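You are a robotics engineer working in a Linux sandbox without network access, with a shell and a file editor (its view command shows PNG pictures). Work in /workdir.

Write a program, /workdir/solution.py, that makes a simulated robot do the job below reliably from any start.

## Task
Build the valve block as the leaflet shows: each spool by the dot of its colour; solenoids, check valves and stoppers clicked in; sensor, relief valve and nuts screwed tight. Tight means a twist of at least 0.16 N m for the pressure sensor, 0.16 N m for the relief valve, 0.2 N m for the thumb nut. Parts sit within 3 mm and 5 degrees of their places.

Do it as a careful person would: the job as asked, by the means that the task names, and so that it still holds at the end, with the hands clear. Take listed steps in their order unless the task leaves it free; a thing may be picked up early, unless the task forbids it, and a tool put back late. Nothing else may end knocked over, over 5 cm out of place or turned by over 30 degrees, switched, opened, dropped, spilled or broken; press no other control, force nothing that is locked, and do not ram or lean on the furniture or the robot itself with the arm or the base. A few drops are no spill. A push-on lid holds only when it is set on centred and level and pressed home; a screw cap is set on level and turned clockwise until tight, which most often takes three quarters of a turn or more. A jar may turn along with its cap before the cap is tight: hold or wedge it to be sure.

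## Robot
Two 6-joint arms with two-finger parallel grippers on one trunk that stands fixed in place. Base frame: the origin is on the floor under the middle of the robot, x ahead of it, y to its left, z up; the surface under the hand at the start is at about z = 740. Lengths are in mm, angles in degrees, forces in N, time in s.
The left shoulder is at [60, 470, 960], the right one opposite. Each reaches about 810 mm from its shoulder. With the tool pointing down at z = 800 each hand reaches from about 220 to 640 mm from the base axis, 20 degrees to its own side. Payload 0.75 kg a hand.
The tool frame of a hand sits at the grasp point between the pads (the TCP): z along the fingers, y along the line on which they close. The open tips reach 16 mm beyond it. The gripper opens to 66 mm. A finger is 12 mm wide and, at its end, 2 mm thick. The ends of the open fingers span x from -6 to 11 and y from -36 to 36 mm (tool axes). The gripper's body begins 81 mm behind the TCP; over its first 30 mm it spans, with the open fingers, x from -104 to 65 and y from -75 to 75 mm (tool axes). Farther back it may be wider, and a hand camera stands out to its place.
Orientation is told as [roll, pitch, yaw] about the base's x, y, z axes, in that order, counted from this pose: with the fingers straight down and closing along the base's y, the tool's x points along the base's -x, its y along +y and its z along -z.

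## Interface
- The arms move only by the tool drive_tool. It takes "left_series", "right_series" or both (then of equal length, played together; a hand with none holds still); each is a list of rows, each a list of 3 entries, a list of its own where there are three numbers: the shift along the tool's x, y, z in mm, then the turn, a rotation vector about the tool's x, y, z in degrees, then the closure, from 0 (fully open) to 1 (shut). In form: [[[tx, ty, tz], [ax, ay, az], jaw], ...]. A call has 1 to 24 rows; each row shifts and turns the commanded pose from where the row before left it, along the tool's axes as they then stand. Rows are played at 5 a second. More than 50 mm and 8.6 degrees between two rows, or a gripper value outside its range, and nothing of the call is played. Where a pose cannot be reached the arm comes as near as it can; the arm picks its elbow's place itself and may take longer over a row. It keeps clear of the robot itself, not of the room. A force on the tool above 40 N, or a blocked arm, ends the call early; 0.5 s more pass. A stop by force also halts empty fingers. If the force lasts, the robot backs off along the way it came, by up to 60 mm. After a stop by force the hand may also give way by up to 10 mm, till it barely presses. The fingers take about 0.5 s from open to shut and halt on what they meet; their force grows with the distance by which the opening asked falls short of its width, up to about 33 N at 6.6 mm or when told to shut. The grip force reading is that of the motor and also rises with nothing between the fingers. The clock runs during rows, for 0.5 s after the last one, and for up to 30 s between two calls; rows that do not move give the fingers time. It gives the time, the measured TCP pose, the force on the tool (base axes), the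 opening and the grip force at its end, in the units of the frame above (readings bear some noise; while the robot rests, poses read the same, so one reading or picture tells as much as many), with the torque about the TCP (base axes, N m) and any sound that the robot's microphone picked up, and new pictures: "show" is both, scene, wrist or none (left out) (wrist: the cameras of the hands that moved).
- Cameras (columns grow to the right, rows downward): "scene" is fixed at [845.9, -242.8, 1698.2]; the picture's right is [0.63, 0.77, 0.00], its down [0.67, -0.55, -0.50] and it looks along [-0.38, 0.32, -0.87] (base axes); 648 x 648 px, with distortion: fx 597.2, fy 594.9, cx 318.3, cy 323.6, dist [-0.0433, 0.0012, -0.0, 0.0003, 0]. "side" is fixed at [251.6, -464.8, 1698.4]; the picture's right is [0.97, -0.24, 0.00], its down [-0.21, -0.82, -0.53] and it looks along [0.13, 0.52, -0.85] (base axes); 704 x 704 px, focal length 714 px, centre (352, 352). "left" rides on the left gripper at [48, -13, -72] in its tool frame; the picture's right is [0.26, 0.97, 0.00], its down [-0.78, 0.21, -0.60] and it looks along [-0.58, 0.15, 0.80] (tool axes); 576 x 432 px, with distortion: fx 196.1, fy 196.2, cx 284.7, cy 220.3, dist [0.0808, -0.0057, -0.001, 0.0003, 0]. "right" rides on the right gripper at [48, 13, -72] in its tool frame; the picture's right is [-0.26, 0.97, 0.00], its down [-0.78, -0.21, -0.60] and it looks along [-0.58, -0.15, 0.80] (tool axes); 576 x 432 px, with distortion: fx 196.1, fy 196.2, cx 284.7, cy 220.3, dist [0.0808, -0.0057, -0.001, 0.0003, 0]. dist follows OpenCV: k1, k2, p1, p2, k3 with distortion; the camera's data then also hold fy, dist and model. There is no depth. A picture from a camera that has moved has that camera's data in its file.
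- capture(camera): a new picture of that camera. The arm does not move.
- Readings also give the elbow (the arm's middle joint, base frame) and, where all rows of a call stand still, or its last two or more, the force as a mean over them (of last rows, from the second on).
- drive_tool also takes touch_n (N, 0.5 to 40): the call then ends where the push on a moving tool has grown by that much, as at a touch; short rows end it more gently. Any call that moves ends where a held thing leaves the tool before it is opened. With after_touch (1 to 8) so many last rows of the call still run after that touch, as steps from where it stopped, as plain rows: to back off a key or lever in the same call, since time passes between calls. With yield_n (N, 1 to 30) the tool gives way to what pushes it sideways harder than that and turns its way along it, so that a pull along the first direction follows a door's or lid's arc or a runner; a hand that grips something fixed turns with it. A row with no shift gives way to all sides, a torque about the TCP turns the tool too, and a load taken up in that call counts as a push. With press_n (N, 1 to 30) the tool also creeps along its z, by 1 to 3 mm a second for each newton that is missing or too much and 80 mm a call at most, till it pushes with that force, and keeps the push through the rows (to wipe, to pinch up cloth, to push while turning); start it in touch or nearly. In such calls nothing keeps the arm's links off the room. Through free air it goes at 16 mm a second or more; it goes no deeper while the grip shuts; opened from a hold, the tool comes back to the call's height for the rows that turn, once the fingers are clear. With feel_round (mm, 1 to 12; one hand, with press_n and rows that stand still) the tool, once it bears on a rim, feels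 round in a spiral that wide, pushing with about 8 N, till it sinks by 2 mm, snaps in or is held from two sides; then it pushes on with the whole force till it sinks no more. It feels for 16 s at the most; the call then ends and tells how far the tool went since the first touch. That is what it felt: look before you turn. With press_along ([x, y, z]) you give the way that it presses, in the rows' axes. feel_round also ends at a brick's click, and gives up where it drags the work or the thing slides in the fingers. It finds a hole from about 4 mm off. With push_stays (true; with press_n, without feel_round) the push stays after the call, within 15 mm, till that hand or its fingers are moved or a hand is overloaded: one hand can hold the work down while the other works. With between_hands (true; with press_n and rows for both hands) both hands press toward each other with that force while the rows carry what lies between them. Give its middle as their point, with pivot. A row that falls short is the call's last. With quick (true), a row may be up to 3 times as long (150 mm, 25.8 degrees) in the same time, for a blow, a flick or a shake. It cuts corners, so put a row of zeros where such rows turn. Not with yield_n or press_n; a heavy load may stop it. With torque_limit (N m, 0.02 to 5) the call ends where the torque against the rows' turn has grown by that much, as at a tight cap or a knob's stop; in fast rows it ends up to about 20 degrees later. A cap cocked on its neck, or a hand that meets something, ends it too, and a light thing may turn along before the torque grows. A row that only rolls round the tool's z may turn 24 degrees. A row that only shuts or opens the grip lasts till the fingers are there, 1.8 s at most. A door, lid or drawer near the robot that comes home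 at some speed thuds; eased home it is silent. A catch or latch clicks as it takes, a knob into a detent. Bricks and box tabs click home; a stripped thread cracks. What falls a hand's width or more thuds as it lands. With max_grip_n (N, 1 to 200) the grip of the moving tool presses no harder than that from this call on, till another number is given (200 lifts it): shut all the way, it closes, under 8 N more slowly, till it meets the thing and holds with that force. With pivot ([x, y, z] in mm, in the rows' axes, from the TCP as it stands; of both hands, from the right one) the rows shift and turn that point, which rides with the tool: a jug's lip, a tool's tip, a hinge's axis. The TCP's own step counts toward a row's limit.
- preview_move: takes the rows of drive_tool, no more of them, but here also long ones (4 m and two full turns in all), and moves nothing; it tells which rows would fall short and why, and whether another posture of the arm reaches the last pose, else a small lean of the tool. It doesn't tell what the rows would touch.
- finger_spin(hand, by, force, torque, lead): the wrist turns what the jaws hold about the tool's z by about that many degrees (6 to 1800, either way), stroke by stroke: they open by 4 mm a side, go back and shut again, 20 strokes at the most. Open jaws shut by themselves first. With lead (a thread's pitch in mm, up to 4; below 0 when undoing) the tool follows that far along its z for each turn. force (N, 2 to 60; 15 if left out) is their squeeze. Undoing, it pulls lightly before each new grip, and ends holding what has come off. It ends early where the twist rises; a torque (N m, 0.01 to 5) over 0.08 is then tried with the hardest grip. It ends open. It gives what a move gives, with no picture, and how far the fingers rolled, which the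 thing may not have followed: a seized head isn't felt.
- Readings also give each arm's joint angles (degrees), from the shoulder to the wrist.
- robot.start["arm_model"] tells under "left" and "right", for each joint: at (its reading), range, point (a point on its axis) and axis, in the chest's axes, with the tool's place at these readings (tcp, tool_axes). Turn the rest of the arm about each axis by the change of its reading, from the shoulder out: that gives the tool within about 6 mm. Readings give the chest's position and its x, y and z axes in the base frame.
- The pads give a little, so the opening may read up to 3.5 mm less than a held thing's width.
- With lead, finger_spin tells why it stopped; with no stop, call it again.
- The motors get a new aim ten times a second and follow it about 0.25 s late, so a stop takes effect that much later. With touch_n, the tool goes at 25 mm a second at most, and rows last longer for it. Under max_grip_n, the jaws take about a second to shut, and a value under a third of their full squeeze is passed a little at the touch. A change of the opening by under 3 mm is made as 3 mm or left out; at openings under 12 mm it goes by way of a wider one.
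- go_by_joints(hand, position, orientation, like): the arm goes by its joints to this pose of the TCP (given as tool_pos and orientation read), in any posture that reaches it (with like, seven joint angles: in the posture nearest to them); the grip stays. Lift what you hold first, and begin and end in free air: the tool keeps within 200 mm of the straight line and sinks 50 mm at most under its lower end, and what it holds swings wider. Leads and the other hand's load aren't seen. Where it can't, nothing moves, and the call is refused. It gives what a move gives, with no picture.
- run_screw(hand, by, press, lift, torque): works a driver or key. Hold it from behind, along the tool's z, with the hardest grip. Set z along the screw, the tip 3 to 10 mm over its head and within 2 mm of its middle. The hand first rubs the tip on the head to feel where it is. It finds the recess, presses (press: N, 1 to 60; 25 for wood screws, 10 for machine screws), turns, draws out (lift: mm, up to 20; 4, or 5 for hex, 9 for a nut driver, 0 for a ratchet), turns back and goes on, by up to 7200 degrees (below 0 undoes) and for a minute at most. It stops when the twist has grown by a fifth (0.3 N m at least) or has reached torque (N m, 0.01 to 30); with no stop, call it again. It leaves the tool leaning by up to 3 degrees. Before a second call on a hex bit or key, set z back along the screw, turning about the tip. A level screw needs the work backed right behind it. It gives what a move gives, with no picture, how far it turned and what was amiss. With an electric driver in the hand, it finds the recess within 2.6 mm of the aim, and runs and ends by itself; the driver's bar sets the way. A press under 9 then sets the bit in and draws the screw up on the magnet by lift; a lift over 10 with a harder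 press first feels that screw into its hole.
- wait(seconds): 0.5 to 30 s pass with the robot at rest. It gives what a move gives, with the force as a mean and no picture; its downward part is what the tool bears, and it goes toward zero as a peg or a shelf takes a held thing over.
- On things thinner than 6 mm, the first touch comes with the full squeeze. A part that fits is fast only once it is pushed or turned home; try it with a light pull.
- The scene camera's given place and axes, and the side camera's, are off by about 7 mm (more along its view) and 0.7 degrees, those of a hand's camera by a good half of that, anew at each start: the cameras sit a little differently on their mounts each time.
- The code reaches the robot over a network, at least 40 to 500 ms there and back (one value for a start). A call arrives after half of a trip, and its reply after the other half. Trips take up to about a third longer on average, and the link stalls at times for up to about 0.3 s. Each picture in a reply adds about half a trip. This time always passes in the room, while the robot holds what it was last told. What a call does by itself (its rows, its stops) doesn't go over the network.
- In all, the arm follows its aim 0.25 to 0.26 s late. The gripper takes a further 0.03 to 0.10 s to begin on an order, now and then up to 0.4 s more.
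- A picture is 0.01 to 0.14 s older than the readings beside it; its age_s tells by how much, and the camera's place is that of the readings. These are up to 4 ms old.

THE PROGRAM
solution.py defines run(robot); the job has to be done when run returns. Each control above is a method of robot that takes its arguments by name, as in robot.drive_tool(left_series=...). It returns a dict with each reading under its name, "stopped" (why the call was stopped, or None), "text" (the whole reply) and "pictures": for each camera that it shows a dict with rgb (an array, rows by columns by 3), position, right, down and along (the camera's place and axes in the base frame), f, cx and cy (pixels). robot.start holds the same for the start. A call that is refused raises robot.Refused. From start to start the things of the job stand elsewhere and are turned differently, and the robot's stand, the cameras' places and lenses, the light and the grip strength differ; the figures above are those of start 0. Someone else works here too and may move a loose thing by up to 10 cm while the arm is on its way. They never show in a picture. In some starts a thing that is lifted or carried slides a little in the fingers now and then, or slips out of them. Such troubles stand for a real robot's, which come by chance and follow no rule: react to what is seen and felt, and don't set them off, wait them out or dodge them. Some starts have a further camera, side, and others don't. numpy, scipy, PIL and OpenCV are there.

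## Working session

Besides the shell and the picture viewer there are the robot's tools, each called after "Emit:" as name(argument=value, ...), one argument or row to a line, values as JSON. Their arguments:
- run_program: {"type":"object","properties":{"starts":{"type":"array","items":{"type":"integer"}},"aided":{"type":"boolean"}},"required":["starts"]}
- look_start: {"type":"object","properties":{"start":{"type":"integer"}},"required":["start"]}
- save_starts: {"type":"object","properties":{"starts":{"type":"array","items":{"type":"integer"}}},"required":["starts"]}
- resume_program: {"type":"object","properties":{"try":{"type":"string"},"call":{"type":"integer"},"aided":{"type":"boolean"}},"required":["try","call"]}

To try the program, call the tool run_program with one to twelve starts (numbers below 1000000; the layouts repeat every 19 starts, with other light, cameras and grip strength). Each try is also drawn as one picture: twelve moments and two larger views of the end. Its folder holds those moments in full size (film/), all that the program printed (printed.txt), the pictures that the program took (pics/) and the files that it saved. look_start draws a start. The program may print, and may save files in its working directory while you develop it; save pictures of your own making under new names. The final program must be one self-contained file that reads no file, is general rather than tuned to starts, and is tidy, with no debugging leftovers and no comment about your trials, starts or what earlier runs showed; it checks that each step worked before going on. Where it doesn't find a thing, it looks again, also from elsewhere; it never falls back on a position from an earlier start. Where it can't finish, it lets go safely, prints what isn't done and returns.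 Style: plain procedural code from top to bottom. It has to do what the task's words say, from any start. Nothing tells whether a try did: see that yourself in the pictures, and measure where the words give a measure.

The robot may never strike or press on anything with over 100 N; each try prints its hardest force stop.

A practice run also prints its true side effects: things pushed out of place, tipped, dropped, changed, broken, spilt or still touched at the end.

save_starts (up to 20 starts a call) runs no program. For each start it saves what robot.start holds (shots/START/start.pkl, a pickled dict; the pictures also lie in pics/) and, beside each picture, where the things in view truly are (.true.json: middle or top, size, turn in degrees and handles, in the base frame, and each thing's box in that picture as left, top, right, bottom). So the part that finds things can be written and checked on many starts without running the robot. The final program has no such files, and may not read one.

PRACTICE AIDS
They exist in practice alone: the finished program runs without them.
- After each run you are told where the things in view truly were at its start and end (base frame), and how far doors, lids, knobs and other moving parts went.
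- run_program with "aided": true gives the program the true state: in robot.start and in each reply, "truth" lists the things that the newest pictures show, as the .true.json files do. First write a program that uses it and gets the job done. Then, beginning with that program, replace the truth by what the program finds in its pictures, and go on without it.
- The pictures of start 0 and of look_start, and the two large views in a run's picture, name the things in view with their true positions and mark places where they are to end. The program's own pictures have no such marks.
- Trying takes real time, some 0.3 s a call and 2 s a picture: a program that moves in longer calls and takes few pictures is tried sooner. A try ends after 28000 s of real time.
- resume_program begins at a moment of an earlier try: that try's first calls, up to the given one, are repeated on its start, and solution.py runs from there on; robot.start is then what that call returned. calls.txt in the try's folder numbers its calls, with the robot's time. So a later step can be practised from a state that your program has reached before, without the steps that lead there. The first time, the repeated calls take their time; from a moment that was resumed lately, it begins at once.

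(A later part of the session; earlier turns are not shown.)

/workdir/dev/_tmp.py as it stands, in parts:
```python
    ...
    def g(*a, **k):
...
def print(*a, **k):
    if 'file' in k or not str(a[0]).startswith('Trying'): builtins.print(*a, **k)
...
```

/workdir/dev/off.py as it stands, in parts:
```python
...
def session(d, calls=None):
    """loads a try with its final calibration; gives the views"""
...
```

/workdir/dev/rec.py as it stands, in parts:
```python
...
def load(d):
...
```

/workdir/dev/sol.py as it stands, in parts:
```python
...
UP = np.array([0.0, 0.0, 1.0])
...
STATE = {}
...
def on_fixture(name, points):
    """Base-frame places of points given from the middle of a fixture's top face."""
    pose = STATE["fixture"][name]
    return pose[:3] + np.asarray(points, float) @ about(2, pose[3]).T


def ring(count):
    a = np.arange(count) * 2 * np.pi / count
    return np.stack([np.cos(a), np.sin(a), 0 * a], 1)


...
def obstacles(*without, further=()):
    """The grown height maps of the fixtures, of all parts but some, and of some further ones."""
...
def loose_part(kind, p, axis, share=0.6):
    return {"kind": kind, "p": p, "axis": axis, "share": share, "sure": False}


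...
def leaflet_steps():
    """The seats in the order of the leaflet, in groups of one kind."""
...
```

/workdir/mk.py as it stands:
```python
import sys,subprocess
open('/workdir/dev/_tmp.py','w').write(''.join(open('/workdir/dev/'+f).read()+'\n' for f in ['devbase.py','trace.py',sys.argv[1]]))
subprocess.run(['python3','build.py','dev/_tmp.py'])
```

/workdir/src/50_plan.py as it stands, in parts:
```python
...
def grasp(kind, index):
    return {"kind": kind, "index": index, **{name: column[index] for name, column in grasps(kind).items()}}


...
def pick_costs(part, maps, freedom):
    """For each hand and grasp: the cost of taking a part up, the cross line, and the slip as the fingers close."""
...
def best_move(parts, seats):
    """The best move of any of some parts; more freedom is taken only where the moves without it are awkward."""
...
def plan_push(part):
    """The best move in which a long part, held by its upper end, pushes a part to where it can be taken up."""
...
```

Emit:
run_program(
  starts=[100,101,102,103,104,105,106,107,108,109,110,111],
)

```text
start 100: the program ran to its end; ended at 1641 s after 685 calls; force stops 0; side effects: none; picture: runs/030_start100/film.png
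truly, at the start (base frame, mm): red spool middle [270.0, 344.0, 764.0], turned -62.0 degrees; blue spool middle [340.0, 469.0, 764.0], turned -165.0 degrees; red spool middle [365.0, 359.0, 764.0], turned -120.0 degrees; blue spool middle [382.0, 409.0, 764.0], turned 107.0 degrees; oil strainer middle [624.0, 175.0, 763.0], turned 9.0 degrees; retaining strap middle [320.0, 200.0, 758.0], turned -90.0 degrees; shift solenoid middle [622.0, 457.0, 754.0], turned -51.0 degrees; shift solenoid middle [566.0, 178.0, 754.0], turned -59.0 degrees; shift solenoid middle [565.0, 286.0, 754.0], turned -17.0 degrees; shift solenoid middle [276.0, 443.0, 754.0], turned 121.0 degrees; check valve middle [421.0, 32.0, 748.0], turned -112.0 degrees; port stopper middle [617.0, -66.0, 751.0], turned 166.0 degrees; thumb nut middle [469.0, -192.0, 769.0], turned -158.0 degrees; check valve middle [519.0, -50.0, 759.0], turned 80.0 degrees; port stopper middle [261.0, 132.0, 751.0], turned -178.0 degrees; thumb nut middle [478.0, -248.0, 753.0], turned 114.0 degrees
truly, at the end (base frame, mm): red spool middle [467.0, 178.0, 784.0], turned -70.0 degrees; blue spool middle [467.0, 222.0, 784.0], turned 165.0 degrees; red spool middle [467.0, 266.0, 784.0], turned 172.0 degrees; blue spool middle [467.0, 134.0, 784.0], turned 37.0 degrees; oil strainer middle [417.0, 290.0, 784.0], turned 40.0 degrees; retaining strap middle [467.0, 200.0, 840.0], turned -90.0 degrees; shift solenoid middle [467.0, 222.0, 820.0], turned 79.0 degrees; shift solenoid middle [467.0, 134.0, 820.0], turned 71.0 degrees; shift solenoid middle [467.0, 266.0, 820.0], turned 102.0 degrees; shift solenoid middle [467.0, 178.0, 820.0], turned -153.0 degrees; check valve middle [417.0, 146.0, 793.0], turned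 58.0 degrees; port stopper middle [417.0, 182.0, 798.0], turned 146.0 degrees; thumb nut middle [467.0, 104.0, 857.0], turned 79.0 degrees; check valve middle [417.0, 254.0, 793.0], turned -175.0 degrees; port stopper middle [417.0, 218.0, 798.0], turned -125.0 degrees; thumb nut middle [467.0, 296.0, 857.0], turned 156.0 degrees
The nut is tight after 2228 degrees.
The nut is tight after 2220 degrees.
The sensor is tight after 1110 degrees.
The relief valve is tight after 1095 degrees.
The valve block is built.

start 101: the program ran to its end; ended at 1406 s after 608 calls; force stops 1, the hardest at 45 N; side effects: none; picture: runs/030_start101/film.png
truly, at the start (base frame, mm): red spool middle [353.0, 356.0, 764.0], turned -17.0 degrees; blue spool middle [372.0, 556.0, 764.0], turned -135.0 degrees; red spool middle [388.0, 295.0, 764.0], turned -86.0 degrees; blue spool middle [361.0, 409.0, 764.0], turned 171.0 degrees; oil strainer middle [590.0, -241.0, 763.0], turned 7.0 degrees; retaining strap middle [320.0, 100.0, 758.0], turned -90.0 degrees; shift solenoid middle [367.0, 231.0, 754.0], turned 88.0 degrees; shift solenoid middle [581.0, 360.0, 754.0], turned -48.0 degrees; shift solenoid middle [584.0, 302.0, 754.0], turned -31.0 degrees; shift solenoid middle [314.0, 284.0, 754.0], turned 77.0 degrees; check valve middle [458.0, -130.0, 759.0], turned -90.0 degrees; port stopper middle [338.0, -223.0, 751.0], turned -70.0 degrees; thumb nut middle [396.0, -126.0, 753.0], turned -20.0 degrees; check valve middle [416.0, -214.0, 748.0], turned -135.0 degrees; port stopper middle [702.0, -274.0, 751.0], turned -106.0 degrees; thumb nut middle [555.0, -338.0, 753.0], turned 18.0 degrees
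truly, at the end (base frame, mm): red spool middle [467.0, 78.0, 784.0], turned -38.0 degrees; blue spool middle [467.0, 122.0, 784.0], turned 174.0 degrees; red spool middle [467.0, 166.0, 784.0], turned -146.0 degrees; blue spool middle [467.0, 34.0, 784.0], turned -68.0 degrees; oil strainer middle [417.0, 190.0, 784.0], turned -20.0 degrees; retaining strap middle [467.0, 100.0, 840.0], turned -90.0 degrees; shift solenoid middle [467.0, 78.0, 820.0], turned -160.0 degrees; shift solenoid middle [467.0, 166.0, 820.0], turned 145.0 degrees; shift solenoid middle [467.0, 122.0, 820.0], turned 166.0 degrees; shift solenoid middle [467.0, 34.0, 820.0], turned 67.0 degrees; check valve middle [417.0, 154.0, 793.0], turned -166.0 degrees; port stopper middle [417.0, 82.0, 798.0], turned 75.0 degrees; thumb nut middle [467.0, 4.0, 857.0], turned -76.0 degrees; check valve middle [417.0, 46.0, 793.0], turned 78.0 degrees; port stopper middle [417.0, 118.0, 798.0], turned -79.0 degrees; thumb nut middle [467.0, 196.0, 857.0], turned -50.0 degrees
The nut is tight after 2535 degrees.
The nut is tight after 2205 degrees.
The sensor is tight after 1102 degrees.
The relief valve is tight after 1110 degrees.
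The valve block is built.

start 102: the program ran to its end; ended at 1609 s after 719 calls; force stops 4, the hardest at 49 N; side effects: none; picture: runs/030_start102/film.png
truly, at the start (base frame, mm): red spool middle [394.0, 100.0, 764.0], turned -50.0 degrees; blue spool middle [368.0, 393.0, 764.0], turned 112.0 degrees; red spool middle [336.0, 183.0, 764.0], turned 121.0 degrees; blue spool middle [437.0, 148.0, 764.0], turned -3.0 degrees; oil strainer middle [398.0, -191.0, 763.0], turned 37.0 degrees; retaining strap middle [370.0, -50.0, 758.0], turned -90.0 degrees; shift solenoid middle [334.0, 103.0, 754.0], turned 151.0 degrees; shift solenoid middle [611.0, -12.0, 754.0], turned -48.0 degrees; shift solenoid middle [619.0, -160.0, 754.0], turned -137.0 degrees; shift solenoid middle [625.0, 370.0, 754.0], turned 86.0 degrees; check valve middle [306.0, -176.0, 748.0], turned 150.0 degrees; port stopper middle [671.0, -258.0, 751.0], turned -118.0 degrees; thumb nut middle [467.0, -337.0, 753.0], turned -24.0 degrees; check valve middle [378.0, -304.0, 748.0], turned -79.0 degrees; port stopper middle [546.0, -200.0, 755.0], turned 142.0 degrees; thumb nut middle [592.0, -438.0, 769.0], turned 104.0 degrees
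truly, at the end (base frame, mm): red spool middle [517.0, -72.0, 784.0], turned -73.0 degrees; blue spool middle [517.0, -28.0, 784.0], turned -83.0 degrees; red spool middle [517.0, 16.0, 784.0], turned 102.0 degrees; blue spool middle [517.0, -116.0, 784.0], turned -98.0 degrees; oil strainer middle [467.0, 40.0, 784.0], turned 82.0 degrees; retaining strap middle [517.0, -50.0, 840.0], turned -90.0 degrees; shift solenoid middle [517.0, -28.0, 820.0], turned 101.0 degrees; shift solenoid middle [517.0, -116.0, 820.0], turned -155.0 degrees; shift solenoid middle [517.0, -72.0, 820.0], turned 175.0 degrees; shift solenoid middle [517.0, 16.0, 820.0], turned 101.0 degrees; check valve middle [467.0, -104.0, 793.0], turned 149.0 degrees; port stopper middle [467.0, -32.0, 798.0], turned -97.0 degrees; thumb nut middle [517.0, 46.0, 857.0], turned -173.0 degrees; check valve middle [467.0, 4.0, 793.0], turned -111.0 degrees; port stopper middle [467.0, -68.0, 798.0], turned -123.0 degrees; thumb nut middle [517.0, -146.0, 857.0], turned 105.0 degrees
Trying again: the solenoid can't be got at
The nut is tight after 2205 degrees.
The nut is tight after 2205 degrees.
The sensor is tight after 1095 degrees.
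The relief valve is tight after 1110 degrees.
Trying again: the stopper is not in its seat
The valve block is built.

start 103: the program ran to its end; ended at 1626 s after 709 calls; force stops 0; side effects: none; picture: runs/030_start103/film.png
truly, at the start (base frame, mm): red spool middle [291.0, 252.0, 764.0], turned 92.0 degrees; blue spool middle [455.0, 529.0, 764.0], turned 20.0 degrees; red spool middle [390.0, 274.0, 764.0], turned 11.0 degrees; blue spool middle [320.0, 383.0, 764.0], turned -161.0 degrees; oil strainer middle [406.0, -305.0, 763.0], turned -53.0 degrees; retaining strap middle [319.0, 100.0, 758.0], turned -88.0 degrees; shift solenoid middle [564.0, 85.0, 754.0], turned 29.0 degrees; shift solenoid middle [368.0, 521.0, 754.0], turned 87.0 degrees; shift solenoid middle [343.0, 214.0, 754.0], turned -172.0 degrees; shift solenoid middle [338.0, 300.0, 754.0], turned 107.0 degrees; check valve middle [371.0, -37.0, 748.0], turned 63.0 degrees; port stopper middle [347.0, -260.0, 751.0], turned 9.0 degrees; thumb nut middle [477.0, -198.0, 769.0], turned 129.0 degrees; check valve middle [293.0, -189.0, 748.0], turned 53.0 degrees; port stopper middle [559.0, -215.0, 751.0], turned 140.0 degrees; thumb nut middle [546.0, -38.0, 753.0], turned -112.0 degrees
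truly, at the end (base frame, mm): red spool middle [467.0, 166.0, 784.0], turned 85.0 degrees; blue spool middle [467.0, 122.0, 784.0], turned -25.0 degrees; red spool middle [467.0, 78.0, 784.0], turned -6.0 degrees; blue spool middle [467.0, 34.0, 784.0], turned -49.0 degrees; oil strainer middle [417.0, 190.0, 784.0], turned 115.0 degrees; retaining strap middle [467.0, 100.0, 840.0], turned -90.0 degrees; shift solenoid middle [467.0, 166.0, 820.0], turned 119.0 degrees; shift solenoid middle [467.0, 34.0, 820.0], turned 67.0 degrees; shift solenoid middle [467.0, 78.0, 820.0], turned -169.0 degrees; shift solenoid middle [467.0, 122.0, 820.0], turned -136.0 degrees; check valve middle [417.0, 154.0, 793.0], turned -155.0 degrees; port stopper middle [417.0, 82.0, 798.0], turned -133.0 degrees; thumb nut middle [467.0, 4.0, 857.0], turned 118.0 degrees; check valve middle [417.0, 46.0, 794.0], turned 177.0 degrees; port stopper middle [417.0, 118.0, 798.0], turned -149.0 degrees; thumb nut middle [467.0, 196.0, 857.0], turned -117.0 degrees
The nut is tight after 2152 degrees.
The nut is tight after 2205 degrees.
The sensor is tight after 1095 degrees.
The relief valve is tight after 1088 degrees.
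Trying again: the stopper did not go in
The valve block is built.

start 104: the program ran to its end; ended at 1697 s after 716 calls; force stops 0; side effects: none; picture: runs/030_start104/film.png
truly, at the start (base frame, mm): red spool middle [381.0, 208.0, 764.0], turned 73.0 degrees; blue spool middle [392.0, 436.0, 764.0], turned -103.0 degrees; red spool middle [510.0, 238.0, 768.0], turned -90.0 degrees; blue spool middle [453.0, 342.0, 764.0], turned 123.0 degrees; oil strainer middle [325.0, -359.0, 763.0], turned 111.0 degrees; retaining strap middle [370.0, 50.0, 758.0], turned -90.0 degrees; shift solenoid middle [327.0, 440.0, 754.0], turned -133.0 degrees; shift solenoid middle [615.0, 257.0, 754.0], turned -2.0 degrees; shift solenoid middle [450.0, 211.0, 757.0], turned -165.0 degrees; shift solenoid middle [741.0, 422.0, 754.0], turned 35.0 degrees; check valve middle [467.0, -194.0, 748.0], turned -122.0 degrees; port stopper middle [422.0, -202.0, 751.0], turned 151.0 degrees; thumb nut middle [533.0, -183.0, 769.0], turned -46.0 degrees; check valve middle [508.0, -228.0, 759.0], turned -90.0 degrees; port stopper middle [368.0, -92.0, 751.0], turned 162.0 degrees; thumb nut middle [372.0, -180.0, 753.0], turned 172.0 degrees
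truly, at the end (base frame, mm): red spool middle [517.0, 28.0, 784.0], turned -105.0 degrees; blue spool middle [517.0, 72.0, 784.0], turned 101.0 degrees; oil strainer middle [467.0, 140.0, 784.0], turned -2.0 degrees; retaining strap middle [517.0, 51.0, 840.0], turned -90.0 degrees; shift solenoid middle [517.0, 28.0, 820.0], turned -177.0 degrees; shift solenoid middle [517.0, -16.0, 820.0], turned 109.0 degrees; shift solenoid middle [517.0, 116.0, 820.0], turned -171.0 degrees; shift solenoid middle [517.0, 72.0, 820.0], turned 101.0 degrees; check valve middle [467.0, -4.0, 794.0], turned 99.0 degrees; port stopper middle [467.0, 32.0, 798.0], turned 12.0 degrees; thumb nut middle [517.0, -46.0, 857.0], turned -68.0 degrees; check valve middle [467.0, 104.0, 793.0], turned -162.0 degrees; port stopper middle [467.0, 68.0, 798.0], turned 175.0 degrees; thumb nut middle [517.0, 146.0, 857.0], turned -87.0 degrees; pressure sensor middle [467.0, 140.0, 815.0], turned -99.0 degrees; relief valve middle [467.0, -40.0, 803.0], turned 178.0 degrees
The nut is tight after 2190 degrees.
The nut is tight after 2190 degrees.
Trying again: the arm was stopped on its way: stopped in row 6 (right hand): the held thing left the tool; the commanded pose is now the measured one
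The sensor is tight after 1102 degrees.
Trying again: the relief valve slipped in the fingers
The relief valve is tight after 1118 degrees.
The valve block is built.

start 105: the program ran to its end; ended at 1567 s after 674 calls; force stops 0; side effects: none; picture: runs/030_start105/film.png
truly, at the start (base frame, mm): red spool middle [341.0, 62.0, 764.0], turned -148.0 degrees; blue spool middle [373.0, 256.0, 764.0], turned -48.0 degrees; red spool middle [267.0, -10.0, 764.0], turned -67.0 degrees; blue spool middle [521.0, 231.0, 764.0], turned 88.0 degrees; oil strainer middle [348.0, -210.0, 759.0], turned 89.0 degrees; retaining strap middle [320.0, -200.0, 758.0], turned -90.0 degrees; shift solenoid middle [708.0, 148.0, 754.0], turned -29.0 degrees; shift solenoid middle [598.0, -131.0, 754.0], turned 100.0 degrees; shift solenoid middle [559.0, -239.0, 754.0], turned 18.0 degrees; shift solenoid middle [611.0, 136.0, 754.0], turned 161.0 degrees; check valve middle [402.0, -356.0, 748.0], turned -40.0 degrees; port stopper middle [382.0, -532.0, 751.0], turned -44.0 degrees; thumb nut middle [574.0, -322.0, 753.0], turned 31.0 degrees; check valve middle [458.0, -478.0, 759.0], turned -90.0 degrees; port stopper middle [343.0, -408.0, 751.0], turned 29.0 degrees; thumb nut middle [313.0, -358.0, 753.0], turned 30.0 degrees
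truly, at the end (base frame, mm): red spool middle [467.0, -134.0, 784.0], turned -156.0 degrees; blue spool middle [467.0, -266.0, 784.0], turned -85.0 degrees; red spool middle [467.0, -222.0, 784.0], turned -105.0 degrees; blue spool middle [467.0, -178.0, 784.0], turned 36.0 degrees; oil strainer middle [417.0, -110.0, 784.0], turned -134.0 degrees; retaining strap middle [467.0, -200.0, 840.0], turned -90.0 degrees; shift solenoid middle [467.0, -222.0, 820.0], turned -103.0 degrees; shift solenoid middle [467.0, -178.0, 820.0], turned -19.0 degrees; shift solenoid middle [467.0, -266.0, 820.0], turned 101.0 degrees; shift solenoid middle [467.0, -134.0, 820.0], turned 96.0 degrees; check valve middle [417.0, -146.0, 794.0], turned -103.0 degrees; port stopper middle [417.0, -218.0, 798.0], turned -36.0 degrees; thumb nut middle [467.0, -104.0, 857.0], turned 25.0 degrees; check valve middle [417.0, -254.0, 793.0], turned 38.0 degrees; port stopper middle [417.0, -182.0, 798.0], turned 29.0 degrees; thumb nut middle [467.0, -296.0, 857.0], turned -1.0 degrees
The nut is tight after 2212 degrees.
The nut is tight after 2220 degrees.
The sensor is tight after 1095 degrees.
The relief valve is tight after 1088 degrees.
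The valve block is built.

start 106: the program ran to its end; ended at 1388 s after 619 calls; force stops 0; side effects: none; picture: runs/030_start106/film.png
truly, at the start (base frame, mm): red spool middle [355.0, 233.0, 764.0], turned 95.0 degrees; blue spool middle [460.0, 462.0, 768.0], turned -90.0 degrees; red spool middle [469.0, 242.0, 760.0], turned 72.0 degrees; blue spool middle [414.0, 472.0, 764.0], turned 36.0 degrees; oil strainer middle [635.0, 148.0, 763.0], turned 77.0 degrees; retaining strap middle [320.0, 100.0, 758.0], turned -90.0 degrees; shift solenoid middle [469.0, 588.0, 754.0], turned -18.0 degrees; shift solenoid middle [294.0, 282.0, 754.0], turned -9.0 degrees; shift solenoid middle [571.0, 155.0, 754.0], turned 97.0 degrees; shift solenoid middle [292.0, 364.0, 754.0], turned 102.0 degrees; check valve middle [354.0, -107.0, 748.0], turned 115.0 degrees; port stopper middle [624.0, -95.0, 751.0], turned -15.0 degrees; thumb nut middle [418.0, -345.0, 753.0], turned 163.0 degrees; check valve middle [303.0, -159.0, 748.0], turned 73.0 degrees; port stopper middle [400.0, -120.0, 751.0], turned -164.0 degrees; thumb nut middle [605.0, -260.0, 753.0], turned 168.0 degrees
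truly, at the end (base frame, mm): red spool middle [467.0, 78.0, 784.0], turned 87.0 degrees; blue spool middle [467.0, 34.0, 784.0], turned -144.0 degrees; blue spool middle [467.0, 122.0, 784.0], turned -1.0 degrees; oil strainer middle [417.0, 190.0, 784.0], turned 69.0 degrees; retaining strap middle [467.0, 100.0, 840.0], turned -90.0 degrees; shift solenoid middle [467.0, 166.0, 820.0], turned 82.0 degrees; shift solenoid middle [467.0, 78.0, 820.0], turned 60.0 degrees; shift solenoid middle [467.0, 122.0, 820.0], turned 89.0 degrees; shift solenoid middle [467.0, 34.0, 820.0], turned 89.0 degrees; check valve middle [417.0, 46.0, 794.0], turned 173.0 degrees; port stopper middle [417.0, 118.0, 798.0], turned 16.0 degrees; thumb nut middle [467.0, 196.0, 857.0], turned 53.0 degrees; check valve middle [417.0, 154.0, 794.0], turned -134.0 degrees; port stopper middle [417.0, 82.0, 798.0], turned 167.0 degrees; thumb nut middle [467.0, 4.0, 857.0], turned 161.0 degrees; pressure sensor middle [417.0, 190.0, 815.0], turned -146.0 degrees
The nut is tight after 2378 degrees.
The nut is tight after 2212 degrees.
The sensor is tight after 1102 degrees.
The relief valve is tight after 1095 degrees.
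The valve block is built.

start 107: the program ran to its end; ended at 1315 s after 620 calls; force stops 0; side effects: none; picture: runs/030_start107/film.png
truly, at the start (base frame, mm): red spool middle [289.0, 297.0, 764.0], turned 126.0 degrees; blue spool middle [391.0, 477.0, 764.0], turned -18.0 degrees; red spool middle [459.0, 253.0, 764.0], turned -22.0 degrees; blue spool middle [364.0, 397.0, 764.0], turned 58.0 degrees; oil strainer middle [395.0, -103.0, 763.0], turned 3.0 degrees; retaining strap middle [320.0, 100.0, 758.0], turned -90.0 degrees; shift solenoid middle [381.0, 326.0, 754.0], turned -176.0 degrees; shift solenoid middle [287.0, 437.0, 754.0], turned 73.0 degrees; shift solenoid middle [621.0, 363.0, 754.0], turned -129.0 degrees; shift solenoid middle [545.0, 103.0, 754.0], turned -106.0 degrees; check valve middle [374.0, -56.0, 748.0], turned -71.0 degrees; port stopper middle [264.0, -59.0, 751.0], turned 146.0 degrees; thumb nut middle [416.0, -158.0, 753.0], turned -120.0 degrees; check valve middle [318.0, -125.0, 748.0], turned -151.0 degrees; port stopper middle [361.0, -277.0, 751.0], turned -162.0 degrees; thumb nut middle [559.0, -291.0, 754.0], turned 106.0 degrees
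truly, at the end (base frame, mm): red spool middle [467.0, 78.0, 784.0], turned 118.0 degrees; blue spool middle [467.0, 122.0, 784.0], turned -54.0 degrees; red spool middle [467.0, 166.0, 784.0], turned -89.0 degrees; blue spool middle [467.0, 34.0, 784.0], turned -15.0 degrees; retaining strap middle [467.0, 100.0, 840.0], turned -90.0 degrees; shift solenoid middle [467.0, 34.0, 820.0], turned 117.0 degrees; shift solenoid middle [467.0, 166.0, 820.0], turned -113.0 degrees; shift solenoid middle [467.0, 122.0, 820.0], turned -134.0 degrees; shift solenoid middle [467.0, 78.0, 820.0], turned 100.0 degrees; check valve middle [417.0, 46.0, 793.0], turned 123.0 degrees; port stopper middle [417.0, 118.0, 798.0], turned -107.0 degrees; thumb nut middle [467.0, 196.0, 857.0], turned 142.0 degrees; check valve middle [417.0, 154.0, 794.0], turned -150.0 degrees; port stopper middle [417.0, 82.0, 798.0], turned 86.0 degrees; thumb nut middle [467.0, 4.0, 857.0], turned 136.0 degrees; pressure sensor middle [417.0, 190.0, 815.0], turned -114.0 degrees
The nut is tight after 2190 degrees.
The nut is tight after 2182 degrees.
The sensor is tight after 1095 degrees.
The relief valve is tight after 1095 degrees.
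The valve block is built.

start 108: the program ran to its end; ended at 1483 s after 606 calls; force stops 0; side effects: none; picture: runs/030_start108/film.png
truly, at the start (base frame, mm): red spool middle [275.0, 31.0, 764.0], turned -162.0 degrees; blue spool middle [426.0, 191.0, 764.0], turned -174.0 degrees; red spool middle [271.0, -99.0, 764.0], turned -114.0 degrees; blue spool middle [274.0, 91.0, 764.0], turned -143.0 degrees; oil strainer middle [566.0, -171.0, 763.0], turned 45.0 degrees; retaining strap middle [320.0, -200.0, 758.0], turned -90.0 degrees; shift solenoid middle [373.0, 259.0, 754.0], turned -98.0 degrees; shift solenoid middle [638.0, 139.0, 754.0], turned 136.0 degrees; shift solenoid middle [280.0, -30.0, 754.0], turned 140.0 degrees; shift solenoid middle [337.0, 48.0, 754.0], turned -40.0 degrees; check valve middle [286.0, -348.0, 748.0], turned -92.0 degrees; port stopper middle [275.0, -443.0, 751.0], turned -170.0 degrees; thumb nut middle [580.0, -388.0, 753.0], turned 4.0 degrees; check valve middle [268.0, -507.0, 748.0], turned -23.0 degrees; port stopper middle [354.0, -452.0, 751.0], turned 126.0 degrees; thumb nut middle [607.0, -321.0, 753.0], turned -130.0 degrees
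truly, at the end (base frame, mm): red spool middle [467.0, -134.0, 784.0], turned -90.0 degrees; oil strainer middle [417.0, -110.0, 784.0], turned 45.0 degrees; retaining strap middle [467.0, -200.0, 840.0], turned -90.0 degrees; shift solenoid middle [467.0, -134.0, 820.0], turned 100.0 degrees; shift solenoid middle [467.0, -222.0, 820.0], turned 24.0 degrees; shift solenoid middle [467.0, -178.0, 820.0], turned -35.0 degrees; shift solenoid middle [467.0, -266.0, 820.0], turned 96.0 degrees; check valve middle [417.0, -254.0, 793.0], turned 128.0 degrees; port stopper middle [417.0, -182.0, 798.0], turned -162.0 degrees; thumb nut middle [467.0, -296.0, 857.0], turned 2.0 degrees; check valve middle [417.0, -146.0, 793.0], turned -121.0 degrees; port stopper middle [417.0, -218.0, 798.0], turned 126.0 degrees; thumb nut middle [467.0, -104.0, 857.0], turned -136.0 degrees; pressure sensor middle [417.0, -110.0, 815.0], turned 153.0 degrees; relief valve middle [417.0, -290.0, 803.0], turned 66.0 degrees
The nut is tight after 2190 degrees.
The nut is tight after 2190 degrees.
The sensor is tight after 1110 degrees.
The relief valve is tight after 1095 degrees.
The valve block is built.

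start 109: the program ran to its end; ended at 1464 s after 679 calls; force stops 0; side effects: none; picture: runs/030_start109/film.png
truly, at the start (base frame, mm): red spool middle [460.0, 346.0, 768.0], turned -90.0 degrees; blue spool middle [471.0, 515.0, 764.0], turned -11.0 degrees; red spool middle [375.0, 292.0, 764.0], turned 34.0 degrees; blue spool middle [383.0, 365.0, 764.0], turned -171.0 degrees; oil strainer middle [578.0, -207.0, 763.0], turned 162.0 degrees; retaining strap middle [320.0, 100.0, 758.0], turned -90.0 degrees; shift solenoid middle [360.0, 441.0, 754.0], turned 126.0 degrees; shift solenoid middle [312.0, 356.0, 754.0], turned 33.0 degrees; shift solenoid middle [530.0, 174.0, 757.0], turned 23.0 degrees; shift solenoid middle [303.0, 271.0, 754.0], turned -32.0 degrees; check valve middle [416.0, -134.0, 748.0], turned -42.0 degrees; port stopper middle [360.0, -124.0, 751.0], turned -81.0 degrees; thumb nut middle [418.0, -303.0, 753.0], turned 3.0 degrees; check valve middle [458.0, -178.0, 759.0], turned -90.0 degrees; port stopper middle [520.0, -337.0, 751.0], turned -137.0 degrees; thumb nut middle [306.0, -172.0, 753.0], turned 174.0 degrees
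truly, at the end (base frame, mm): red spool middle [467.0, 166.0, 784.0], turned -127.0 degrees; blue spool middle [467.0, 122.0, 784.0], turned -56.0 degrees; red spool middle [467.0, 78.0, 784.0], turned 19.0 degrees; blue spool middle [467.0, 34.0, 784.0], turned 114.0 degrees; oil strainer middle [417.0, 190.0, 784.0], turned 134.0 degrees; retaining strap middle [467.0, 100.0, 840.0], turned -90.0 degrees; shift solenoid middle [467.0, 122.0, 820.0], turned 82.0 degrees; shift solenoid middle [467.0, 78.0, 820.0], turned 59.0 degrees; shift solenoid middle [467.0, 34.0, 820.0], turned 97.0 degrees; shift solenoid middle [467.0, 166.0, 820.0], turned 79.0 degrees; check valve middle [417.0, 46.0, 794.0], turned -137.0 degrees; port stopper middle [417.0, 118.0, 798.0], turned 26.0 degrees; thumb nut middle [467.0, 196.0, 857.0], turned 28.0 degrees; check valve middle [417.0, 154.0, 793.0], turned -173.0 degrees; port stopper middle [417.0, 82.0, 798.0], turned -133.0 degrees; thumb nut middle [467.0, 4.0, 857.0], turned 95.0 degrees
The nut is tight after 2265 degrees.
The nut is tight after 2220 degrees.
The sensor is tight after 1110 degrees.
The relief valve is tight after 1080 degrees.
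Trying again: the check valve slipped in the fingers
Trying again: the stopper did not go in
The valve block is built.

start 110: the program ran to its end; ended at 1555 s after 749 calls; force stops 3, the hardest at 44 N; side effects: none; picture: runs/030_start110/film.png
truly, at the start (base frame, mm): red spool middle [273.0, 271.0, 764.0], turned -98.0 degrees; blue spool middle [389.0, 370.0, 764.0], turned -138.0 degrees; red spool middle [366.0, 119.0, 764.0], turned 28.0 degrees; blue spool middle [423.0, 292.0, 764.0], turned 131.0 degrees; oil strainer middle [366.0, -181.0, 763.0], turned -94.0 degrees; retaining strap middle [320.0, 0.0, 758.0], turned -90.0 degrees; shift solenoid middle [635.0, 182.0, 754.0], turned 26.0 degrees; shift solenoid middle [537.0, 423.0, 754.0], turned 53.0 degrees; shift solenoid middle [290.0, 161.0, 754.0], turned -136.0 degrees; shift solenoid middle [621.0, 371.0, 754.0], turned -37.0 degrees; check valve middle [608.0, -36.0, 748.0], turned -128.0 degrees; port stopper middle [260.0, -235.0, 751.0], turned 145.0 degrees; thumb nut middle [603.0, -97.0, 753.0], turned 94.0 degrees; check valve middle [458.0, -278.0, 759.0], turned -90.0 degrees; port stopper middle [455.0, -150.0, 752.0], turned 147.0 degrees; thumb nut middle [331.0, -223.0, 753.0], turned -27.0 degrees
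truly, at the end (base frame, mm): red spool middle [467.0, 66.0, 784.0], turned -142.0 degrees; blue spool middle [467.0, -66.0, 784.0], turned -12.0 degrees; red spool middle [467.0, -22.0, 784.0], turned 0.0 degrees; blue spool middle [467.0, 22.0, 784.0], turned 105.0 degrees; oil strainer middle [417.0, 90.0, 784.0], turned 64.0 degrees; retaining strap middle [467.0, 0.0, 840.0], turned -90.0 degrees; shift solenoid middle [467.0, -22.0, 820.0], turned 158.0 degrees; shift solenoid middle [467.0, 22.0, 820.0], turned -174.0 degrees; shift solenoid middle [467.0, 66.0, 820.0], turned 94.0 degrees; shift solenoid middle [467.0, -66.0, 820.0], turned 101.0 degrees; check valve middle [417.0, 54.0, 793.0], turned -138.0 degrees; port stopper middle [417.0, -18.0, 798.0], turned -97.0 degrees; thumb nut middle [467.0, 96.0, 857.0], turned 83.0 degrees; check valve middle [417.0, -54.0, 793.0], turned 23.0 degrees; port stopper middle [417.0, 18.0, 798.0], turned -134.0 degrees; thumb nut middle [467.0, -96.0, 857.0], turned -49.0 degrees
Trying again: the solenoid did not go in
The nut is tight after 2190 degrees.
The nut is tight after 2212 degrees.
The sensor is tight after 1110 degrees.
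The relief valve is tight after 1095 degrees.
Trying again: the stopper is not in its seat
The valve block is built.

start 111: the program ran to its end; ended at 2108 s after 799 calls; force stops 1, the hardest at 48 N; side effects: none; picture: runs/030_start111/film.png
truly, at the start (base frame, mm): red spool middle [460.0, 146.0, 768.0], turned -90.0 degrees; blue spool middle [580.0, 283.0, 764.0], turned -119.0 degrees; red spool middle [456.0, 53.0, 764.0], turned -7.0 degrees; blue spool middle [367.0, 205.0, 764.0], turned 15.0 degrees; oil strainer middle [551.0, -167.0, 763.0], turned 162.0 degrees; retaining strap middle [320.0, -100.0, 758.0], turned -90.0 degrees; shift solenoid middle [612.0, 149.0, 754.0], turned -107.0 degrees; shift solenoid middle [348.0, 145.0, 754.0], turned 97.0 degrees; shift solenoid middle [588.0, 43.0, 754.0], turned -62.0 degrees; shift solenoid middle [572.0, -47.0, 754.0], turned 49.0 degrees; check valve middle [293.0, -253.0, 748.0], turned 121.0 degrees; port stopper middle [326.0, -393.0, 751.0], turned 109.0 degrees; thumb nut middle [487.0, -225.0, 765.0], turned 72.0 degrees; check valve middle [380.0, -294.0, 748.0], turned 71.0 degrees; port stopper middle [425.0, -548.0, 751.0], turned 178.0 degrees; thumb nut middle [568.0, -255.0, 753.0], turned 170.0 degrees
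truly, at the end (base frame, mm): red spool middle [467.0, -34.0, 784.0], turned -142.0 degrees; blue spool middle [467.0, -78.0, 784.0], turned -173.0 degrees; red spool middle [467.0, -122.0, 784.0], turned 1.0 degrees; blue spool middle [467.0, -166.0, 784.0], turned -136.0 degrees; oil strainer middle [272.0, -661.0, 749.0], turned 60.0 degrees; retaining strap middle [467.0, -100.0, 840.0], turned -90.0 degrees; shift solenoid middle [467.0, -34.0, 820.0], turned 79.0 degrees; shift solenoid middle [467.0, -78.0, 820.0], turned 143.0 degrees; shift solenoid middle [467.0, -166.0, 820.0], turned -78.0 degrees; shift solenoid middle [467.0, -122.0, 820.0], turned -114.0 degrees; check valve middle [355.0, -642.0, 748.0], turned 78.0 degrees; port stopper middle [496.0, -619.0, 751.0], turned 72.0 degrees; thumb nut middle [467.0, -196.0, 857.0], turned 163.0 degrees; check valve middle [301.0, -602.0, 748.0], turned 61.0 degrees; port stopper middle [425.0, -548.0, 751.0], turned 178.0 degrees; thumb nut middle [525.0, -168.0, 753.0], turned 96.0 degrees
Trying again: the solenoid slipped in the fingers
Trying again: the arm was stopped on its way: stopped in row 5 (right hand): the held thing left the tool; the commanded pose is now the measured one
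The nut is tight after 2205 degrees.
Not done: nut, strainer, sensor, relief valve, check valve, check valve, stopper, stopper
```

View /workdir/runs/030_start111/film.png

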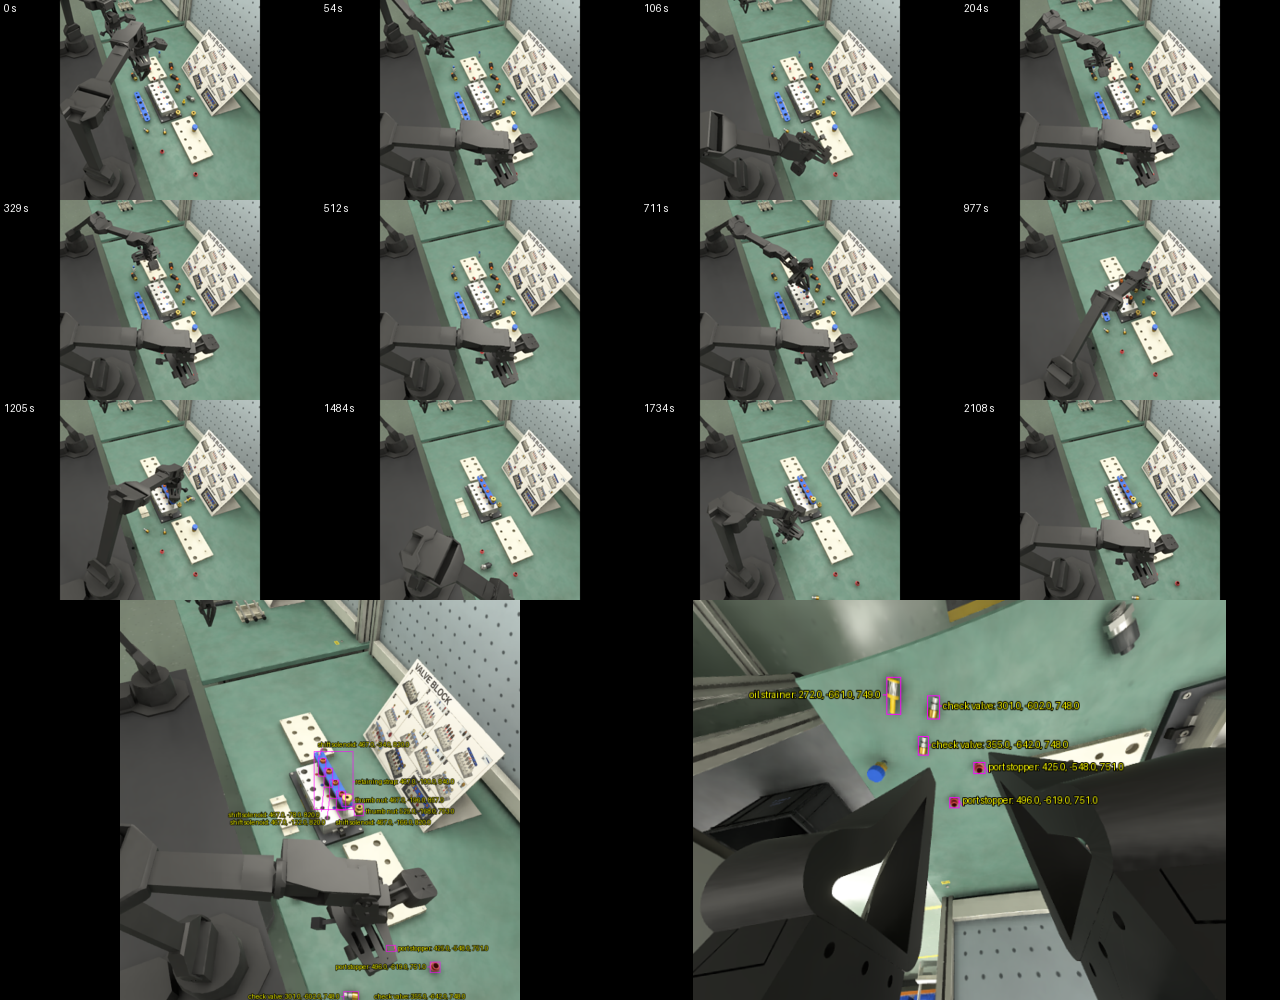

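```bash
cd /workdir; ls runs/030_start111/pics/*.png | wc -l; python3 - <<'E'
import glob,json,numpy as np
out=[]
for f in sorted(glob.glob('runs/030_start111/pics/*.json')):
    if 'true' in f: continue
    j=json.load(open(f)); out.append('%s(%s)'%(f.split('/')[-1][:-5].replace('_right','r').replace('_left','l'),','.join('%.0f'%x for x in j['position'])))
print(len(out)); print(' '.join(out[-190:-120])); print('...'); print(' '.join(out[-12:]))
E
```

```text
235
235
083l(471,183,978) 084l(394,2,956) 088r(446,-59,863) 089r(378,29,877) 090r(401,-120,965) 093l(437,130,984) 094l(434,160,986) 097r(445,-61,858) 099r(384,32,884) 101l(455,144,948) 102l(452,124,972) 103l(395,106,989) 105l(394,177,981) 108r(444,-59,859) 109r(378,29,875) 111r(396,-42,972) 113l(470,119,982) 114l(430,44,994) 118r(444,-58,861) 119r(384,32,884) 122l(449,168,982) 123l(454,66,985) 124l(437,142,979) 127r(444,-59,861) 128r(383,32,885) 131l(417,206,969) 132l(471,190,965) 133l(383,21,988) 137r(446,-58,859) 138r(383,32,887) 140l(458,189,966) 141l(426,155,980) 142l(449,77,984) 146r(446,-58,858) 147r(385,32,884) 148r(261,42,959) 150l(406,155,967) 152l(456,110,985) 153l(391,37,976) 156r(444,-59,862) 157r(377,29,876) 160l(470,170,972) 161l(485,126,984) 162l(440,142,982) 165r(444,-61,861) 166r(383,31,889) 169l(401,143,982) 170l(397,104,984) 172l(424,-8,986) 175r(445,-61,859) 176r(385,30,888) 185r(400,-152,919) 196r(399,-153,910) 200l(516,228,886) 201l(397,184,889) 206l(459,45,925) 220l(457,44,911) 223l(522,174,835) 224l(502,276,873) 229l(409,-18,909) 243l(411,-15,900) 245l(259,144,837) 246l(380,118,838) 253l(413,-86,875) 266l(414,-86,863) 268l(246,133,860) 269l(366,185,886) 275l(394,-30,889) 286l(396,-28,887) 289l(578,108,886)
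...
810r(337,-419,864) 811r(250,-343,874) 816r(294,-450,875) 823r(332,-561,864) 824r(296,-452,874) 830r(236,-330,874) 837r(324,-406,863) 838r(237,-330,876) 843r(338,-467,875) 850r(400,-569,863) 851r(338,-465,875) 856r(249,-346,874)
```

```bash
cd /workdir; cat > t86.py <<'E'
import sys; sys.path.insert(0,'dev')
from off import *
V,L=session('runs/027_start54',[]); STATE['seats']=sum(leaflet_steps(),[]); S=STATE['seats']
STATE['fitted']=[dict(s,seat=s,done=True) for s in S[:9]+[S[10]]]
STATE['loose']=[q for q in STATE['loose'] if q['kind'] in ('strainer','sensor','relief valve','check valve','stopper') and q['p'][1]<-280]
B=STATE['fixture']['block']; print(B,STATE['leaflet'])
for ax in [UP,-UP]+list(ring(8)):
    part=loose_part('nut',on_fixture('block',[80,-68,0])*[1,1,0]+[0,0,753],ax); STATE['loose'].append(part)
    c,l,s=pick_costs(part,obstacles(part),3); i=np.unravel_index(c.argmin(),c.shape); g=grasp('nut',i[1])
    m=best_move([part],[S[9]]); t=time.time(); pm=plan_push(part) if not np.isfinite(m['cost']) else {'cost':-1}
    print(ax,'pick %.0f'%c.min(),np.isfinite(c).sum(),g['axis'],s[i],'move %.0f'%m['cost'],'push %.0f'%pm['cost'],'%.0fs'%(time.time()-t)); STATE['loose'].pop()
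E
python3 t86.py; sed -n '/^def free_places/,/^def stations/p;/^def cross_lines/,/^def slack/p' src/50_plan.py | head -50; python3 mk.py e0.py
```

```text
[ 444.46 -100.28  796.82   -0.28] [666.74 -97.76  -2.2 ]
[0. 0. 1.] pick 1 80 [-0.13  0.   -0.99] [0 0] move 3 push -1 0s
[-0. -0. -1.] pick 3 48 [0.13 0.   0.99] [0 0] move inf push 4 5s
[1. 0. 0.] pick 3 61 [-0.99  0.   -0.13] [0 0] move 17 push -1 0s
[0.71 0.71 0.  ] pick 5 84 [-0.99  0.    0.13] [0 0] move 20 push -1 0s
[0. 1. 0.] pick 6 123 [0. 1. 0.] [0 0] move 22 push -1 0s
[-0.71  0.71  0.  ] pick 11 74 [-0.99  0.    0.13] [30  0] move 28 push -1 0s
[-1.  0.  0.] pick 4 52 [0.97 0.   0.26] [0 0] move 20 push -1 0s
[-0.71 -0.71  0.  ] pick 8 70 [ 1.  0. -0.] [0 0] move 25 push -1 0s
[-0. -1.  0.] pick 6 123 [-0. -1. -0.] [0 0] move 18 push -1 0s
[ 0.71 -0.71  0.  ] pick 3 112 [-0.97  0.   -0.26] [0 0] move 10 push -1 0s
def cross_lines(kind, axis, exact):
    """The lines square to a part's axis along which it may be gripped."""
    rolls = np.arange(0, 360, 7.5 if exact else 20)
    if abs(axis[2]) < 0.7:
        rolls = np.add.outer([0.0, 180.0], np.arange(-50, 51, 10) if exact else [-20, 0, 20]).ravel()
    rolls = np.radians([0, 180] if kind == "strap" else rolls)
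    u, v = square_to(axis)
    return np.outer(np.cos(rolls), u) + np.outer(np.sin(rolls), v)


def tool_cost(hand, p, axes, rise, opening, maps, floor):
    """How awkward tool poses are that are reached from above: infinite where they can't be had."""
    q = posture(hand, p, axes)
    good = np.nonzero(slack(hand, q) > 0)[0]
    room = np.full(len(q), -1.0)
    room[good] = np.minimum(slack(hand, q[good]), slack(hand, posture(hand, p[good] + way_in(axes[good]) * rise, axes[good])))
    cost = np.where(room > 0, np.maximum(14 - room, 0) / 5 + np.maximum(25 - q[:, 4], 0) / 8 + np.abs(q[:, 3]) / 70 + np.abs(q[:, 5]) / 250
                    + (angle_between(axes[:, :, 2], -UP) / 35) ** 2 + np.abs(axes[:, 2, 1]) * 6, np.inf)
    good = np.nonzero(room > 0)[0]
    if maps is not None and len(good):
        fingers = (finger_points(0) + opening[good, None, None, None] * np.array([[[0, 0.5, 0]], [[0, -0.5, 0]]])).reshape(len(good), -1, 3)
        fingers = (p[good, None] + fingers @ back(axes[good])).astype(np.float32)
        free = (fingers[..., 2] > height_at(maps[..., 0], fingers) - 0.8).all(1)
        cost[good[~free]], good, fingers = np.inf, good[free], fingers[free]
        if len(good):
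            fingers[..., 2] = np.maximum(fingers[..., 2], floor + 9.5)
            body = arm_clearance(hand, maps, q[good], np.zeros((0, 3)))
            margin = np.minimum(np.maximum(clearance(maps, fingers), 0), np.where(body < 8, body * 0.6, body))
            cost[good] += CRAMPED[np.searchsorted(MARGINS, margin, side="right")]
    return cost


def loosened(held, axis, slip):
    """Grasps in which the closing fingers are to swing a part round by some degrees and to shift it by some mm, and its axis then."""
    swing, shift = slip
    return ({**held, "p": held["p"] + [0, shift, 0], "opening": held["opening"] + 0.7 * abs(swing) + 2 * abs(shift)},
            about(2, swing) @ axis)


def floor_under(p):
    return height_at(STATE["heights"], p + ring(4) * 4).min()


def grasp_costs(kind, places, axis, wanted, maps=None, rise=HOVER, slip=(0, 0), path=False):
    """For a part at some places, or along a path of them: the cost of each wanted grasp by each hand, and its cross line."""
    table, axis = loosened(grasps(kind), axis, slip)
    lines, wanted = cross_lines(kind, axis, maps is not None), wanted & (table["opening"] <= FULL_OPENING)
    shift, axes = tool_for({name: table[name][:, None] for name in ("p", "axis", "across")}, np.zeros(3), axis, lines[None])
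    kept = np.nonzero((axes[..., 2, 2] < -0.5) & (np.abs(axes[..., 2, 1]) < 0.6) & wanted[:, None])
    p, axes = (places[:, None] + shift[kept]).reshape(-1, 3), np.tile(axes[kept], (len(places), 1, 1))
```

Emit:
run_program(
  starts=[111],
  aided=true,
)

```text
start 111: the program ran to its end; ended at 1311 s after 446 calls; force stops 0; side effects: vb solenoid2 on the floor; picture: runs/031_start111/film.png
truly, at the start (base frame, mm): red spool middle [460.0, 146.0, 768.0], turned -90.0 degrees; blue spool middle [580.0, 283.0, 764.0], turned -119.0 degrees; red spool middle [456.0, 53.0, 764.0], turned -7.0 degrees; blue spool middle [367.0, 205.0, 764.0], turned 15.0 degrees; oil strainer middle [551.0, -167.0, 763.0], turned 162.0 degrees; retaining strap middle [320.0, -100.0, 758.0], turned -90.0 degrees; shift solenoid middle [612.0, 149.0, 754.0], turned -107.0 degrees; shift solenoid middle [348.0, 145.0, 754.0], turned 97.0 degrees; shift solenoid middle [588.0, 43.0, 754.0], turned -62.0 degrees; shift solenoid middle [572.0, -47.0, 754.0], turned 49.0 degrees; check valve middle [293.0, -253.0, 748.0], turned 121.0 degrees; port stopper middle [326.0, -393.0, 751.0], turned 109.0 degrees; thumb nut middle [487.0, -225.0, 765.0], turned 72.0 degrees; check valve middle [380.0, -294.0, 748.0], turned 71.0 degrees; port stopper middle [425.0, -548.0, 751.0], turned 178.0 degrees; thumb nut middle [568.0, -255.0, 753.0], turned 170.0 degrees
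truly, at the end (base frame, mm): red spool middle [467.0, -122.0, 784.0], turned 163.0 degrees; blue spool middle [467.0, -78.0, 784.0], turned -173.0 degrees; red spool middle [467.0, -34.0, 784.0], turned 14.0 degrees; blue spool middle [467.0, -166.0, 784.0], turned -136.0 degrees; oil strainer middle [551.0, -167.0, 763.0], turned 162.0 degrees; retaining strap middle [320.0, -100.0, 758.0], turned -90.0 degrees; shift solenoid middle [467.0, -166.0, 820.0], turned -101.0 degrees; shift solenoid middle [467.0, -78.0, 820.0], turned 140.0 degrees; shift solenoid middle [656.0, -106.0, 14.0], turned 76.0 degrees; shift solenoid middle [467.0, -34.0, 820.0], turned 96.0 degrees; check valve middle [293.0, -253.0, 748.0], turned 121.0 degrees; port stopper middle [326.0, -393.0, 751.0], turned 109.0 degrees; thumb nut middle [487.0, -225.0, 765.0], turned 72.0 degrees; check valve middle [380.0, -294.0, 748.0], turned 71.0 degrees; port stopper middle [425.0, -548.0, 751.0], turned 178.0 degrees; thumb nut middle [568.0, -255.0, 753.0], turned 170.0 degrees
Not done: solenoid, strap, nut, nut, strainer, sensor, relief valve, check valve, check valve, stopper, stopper
```

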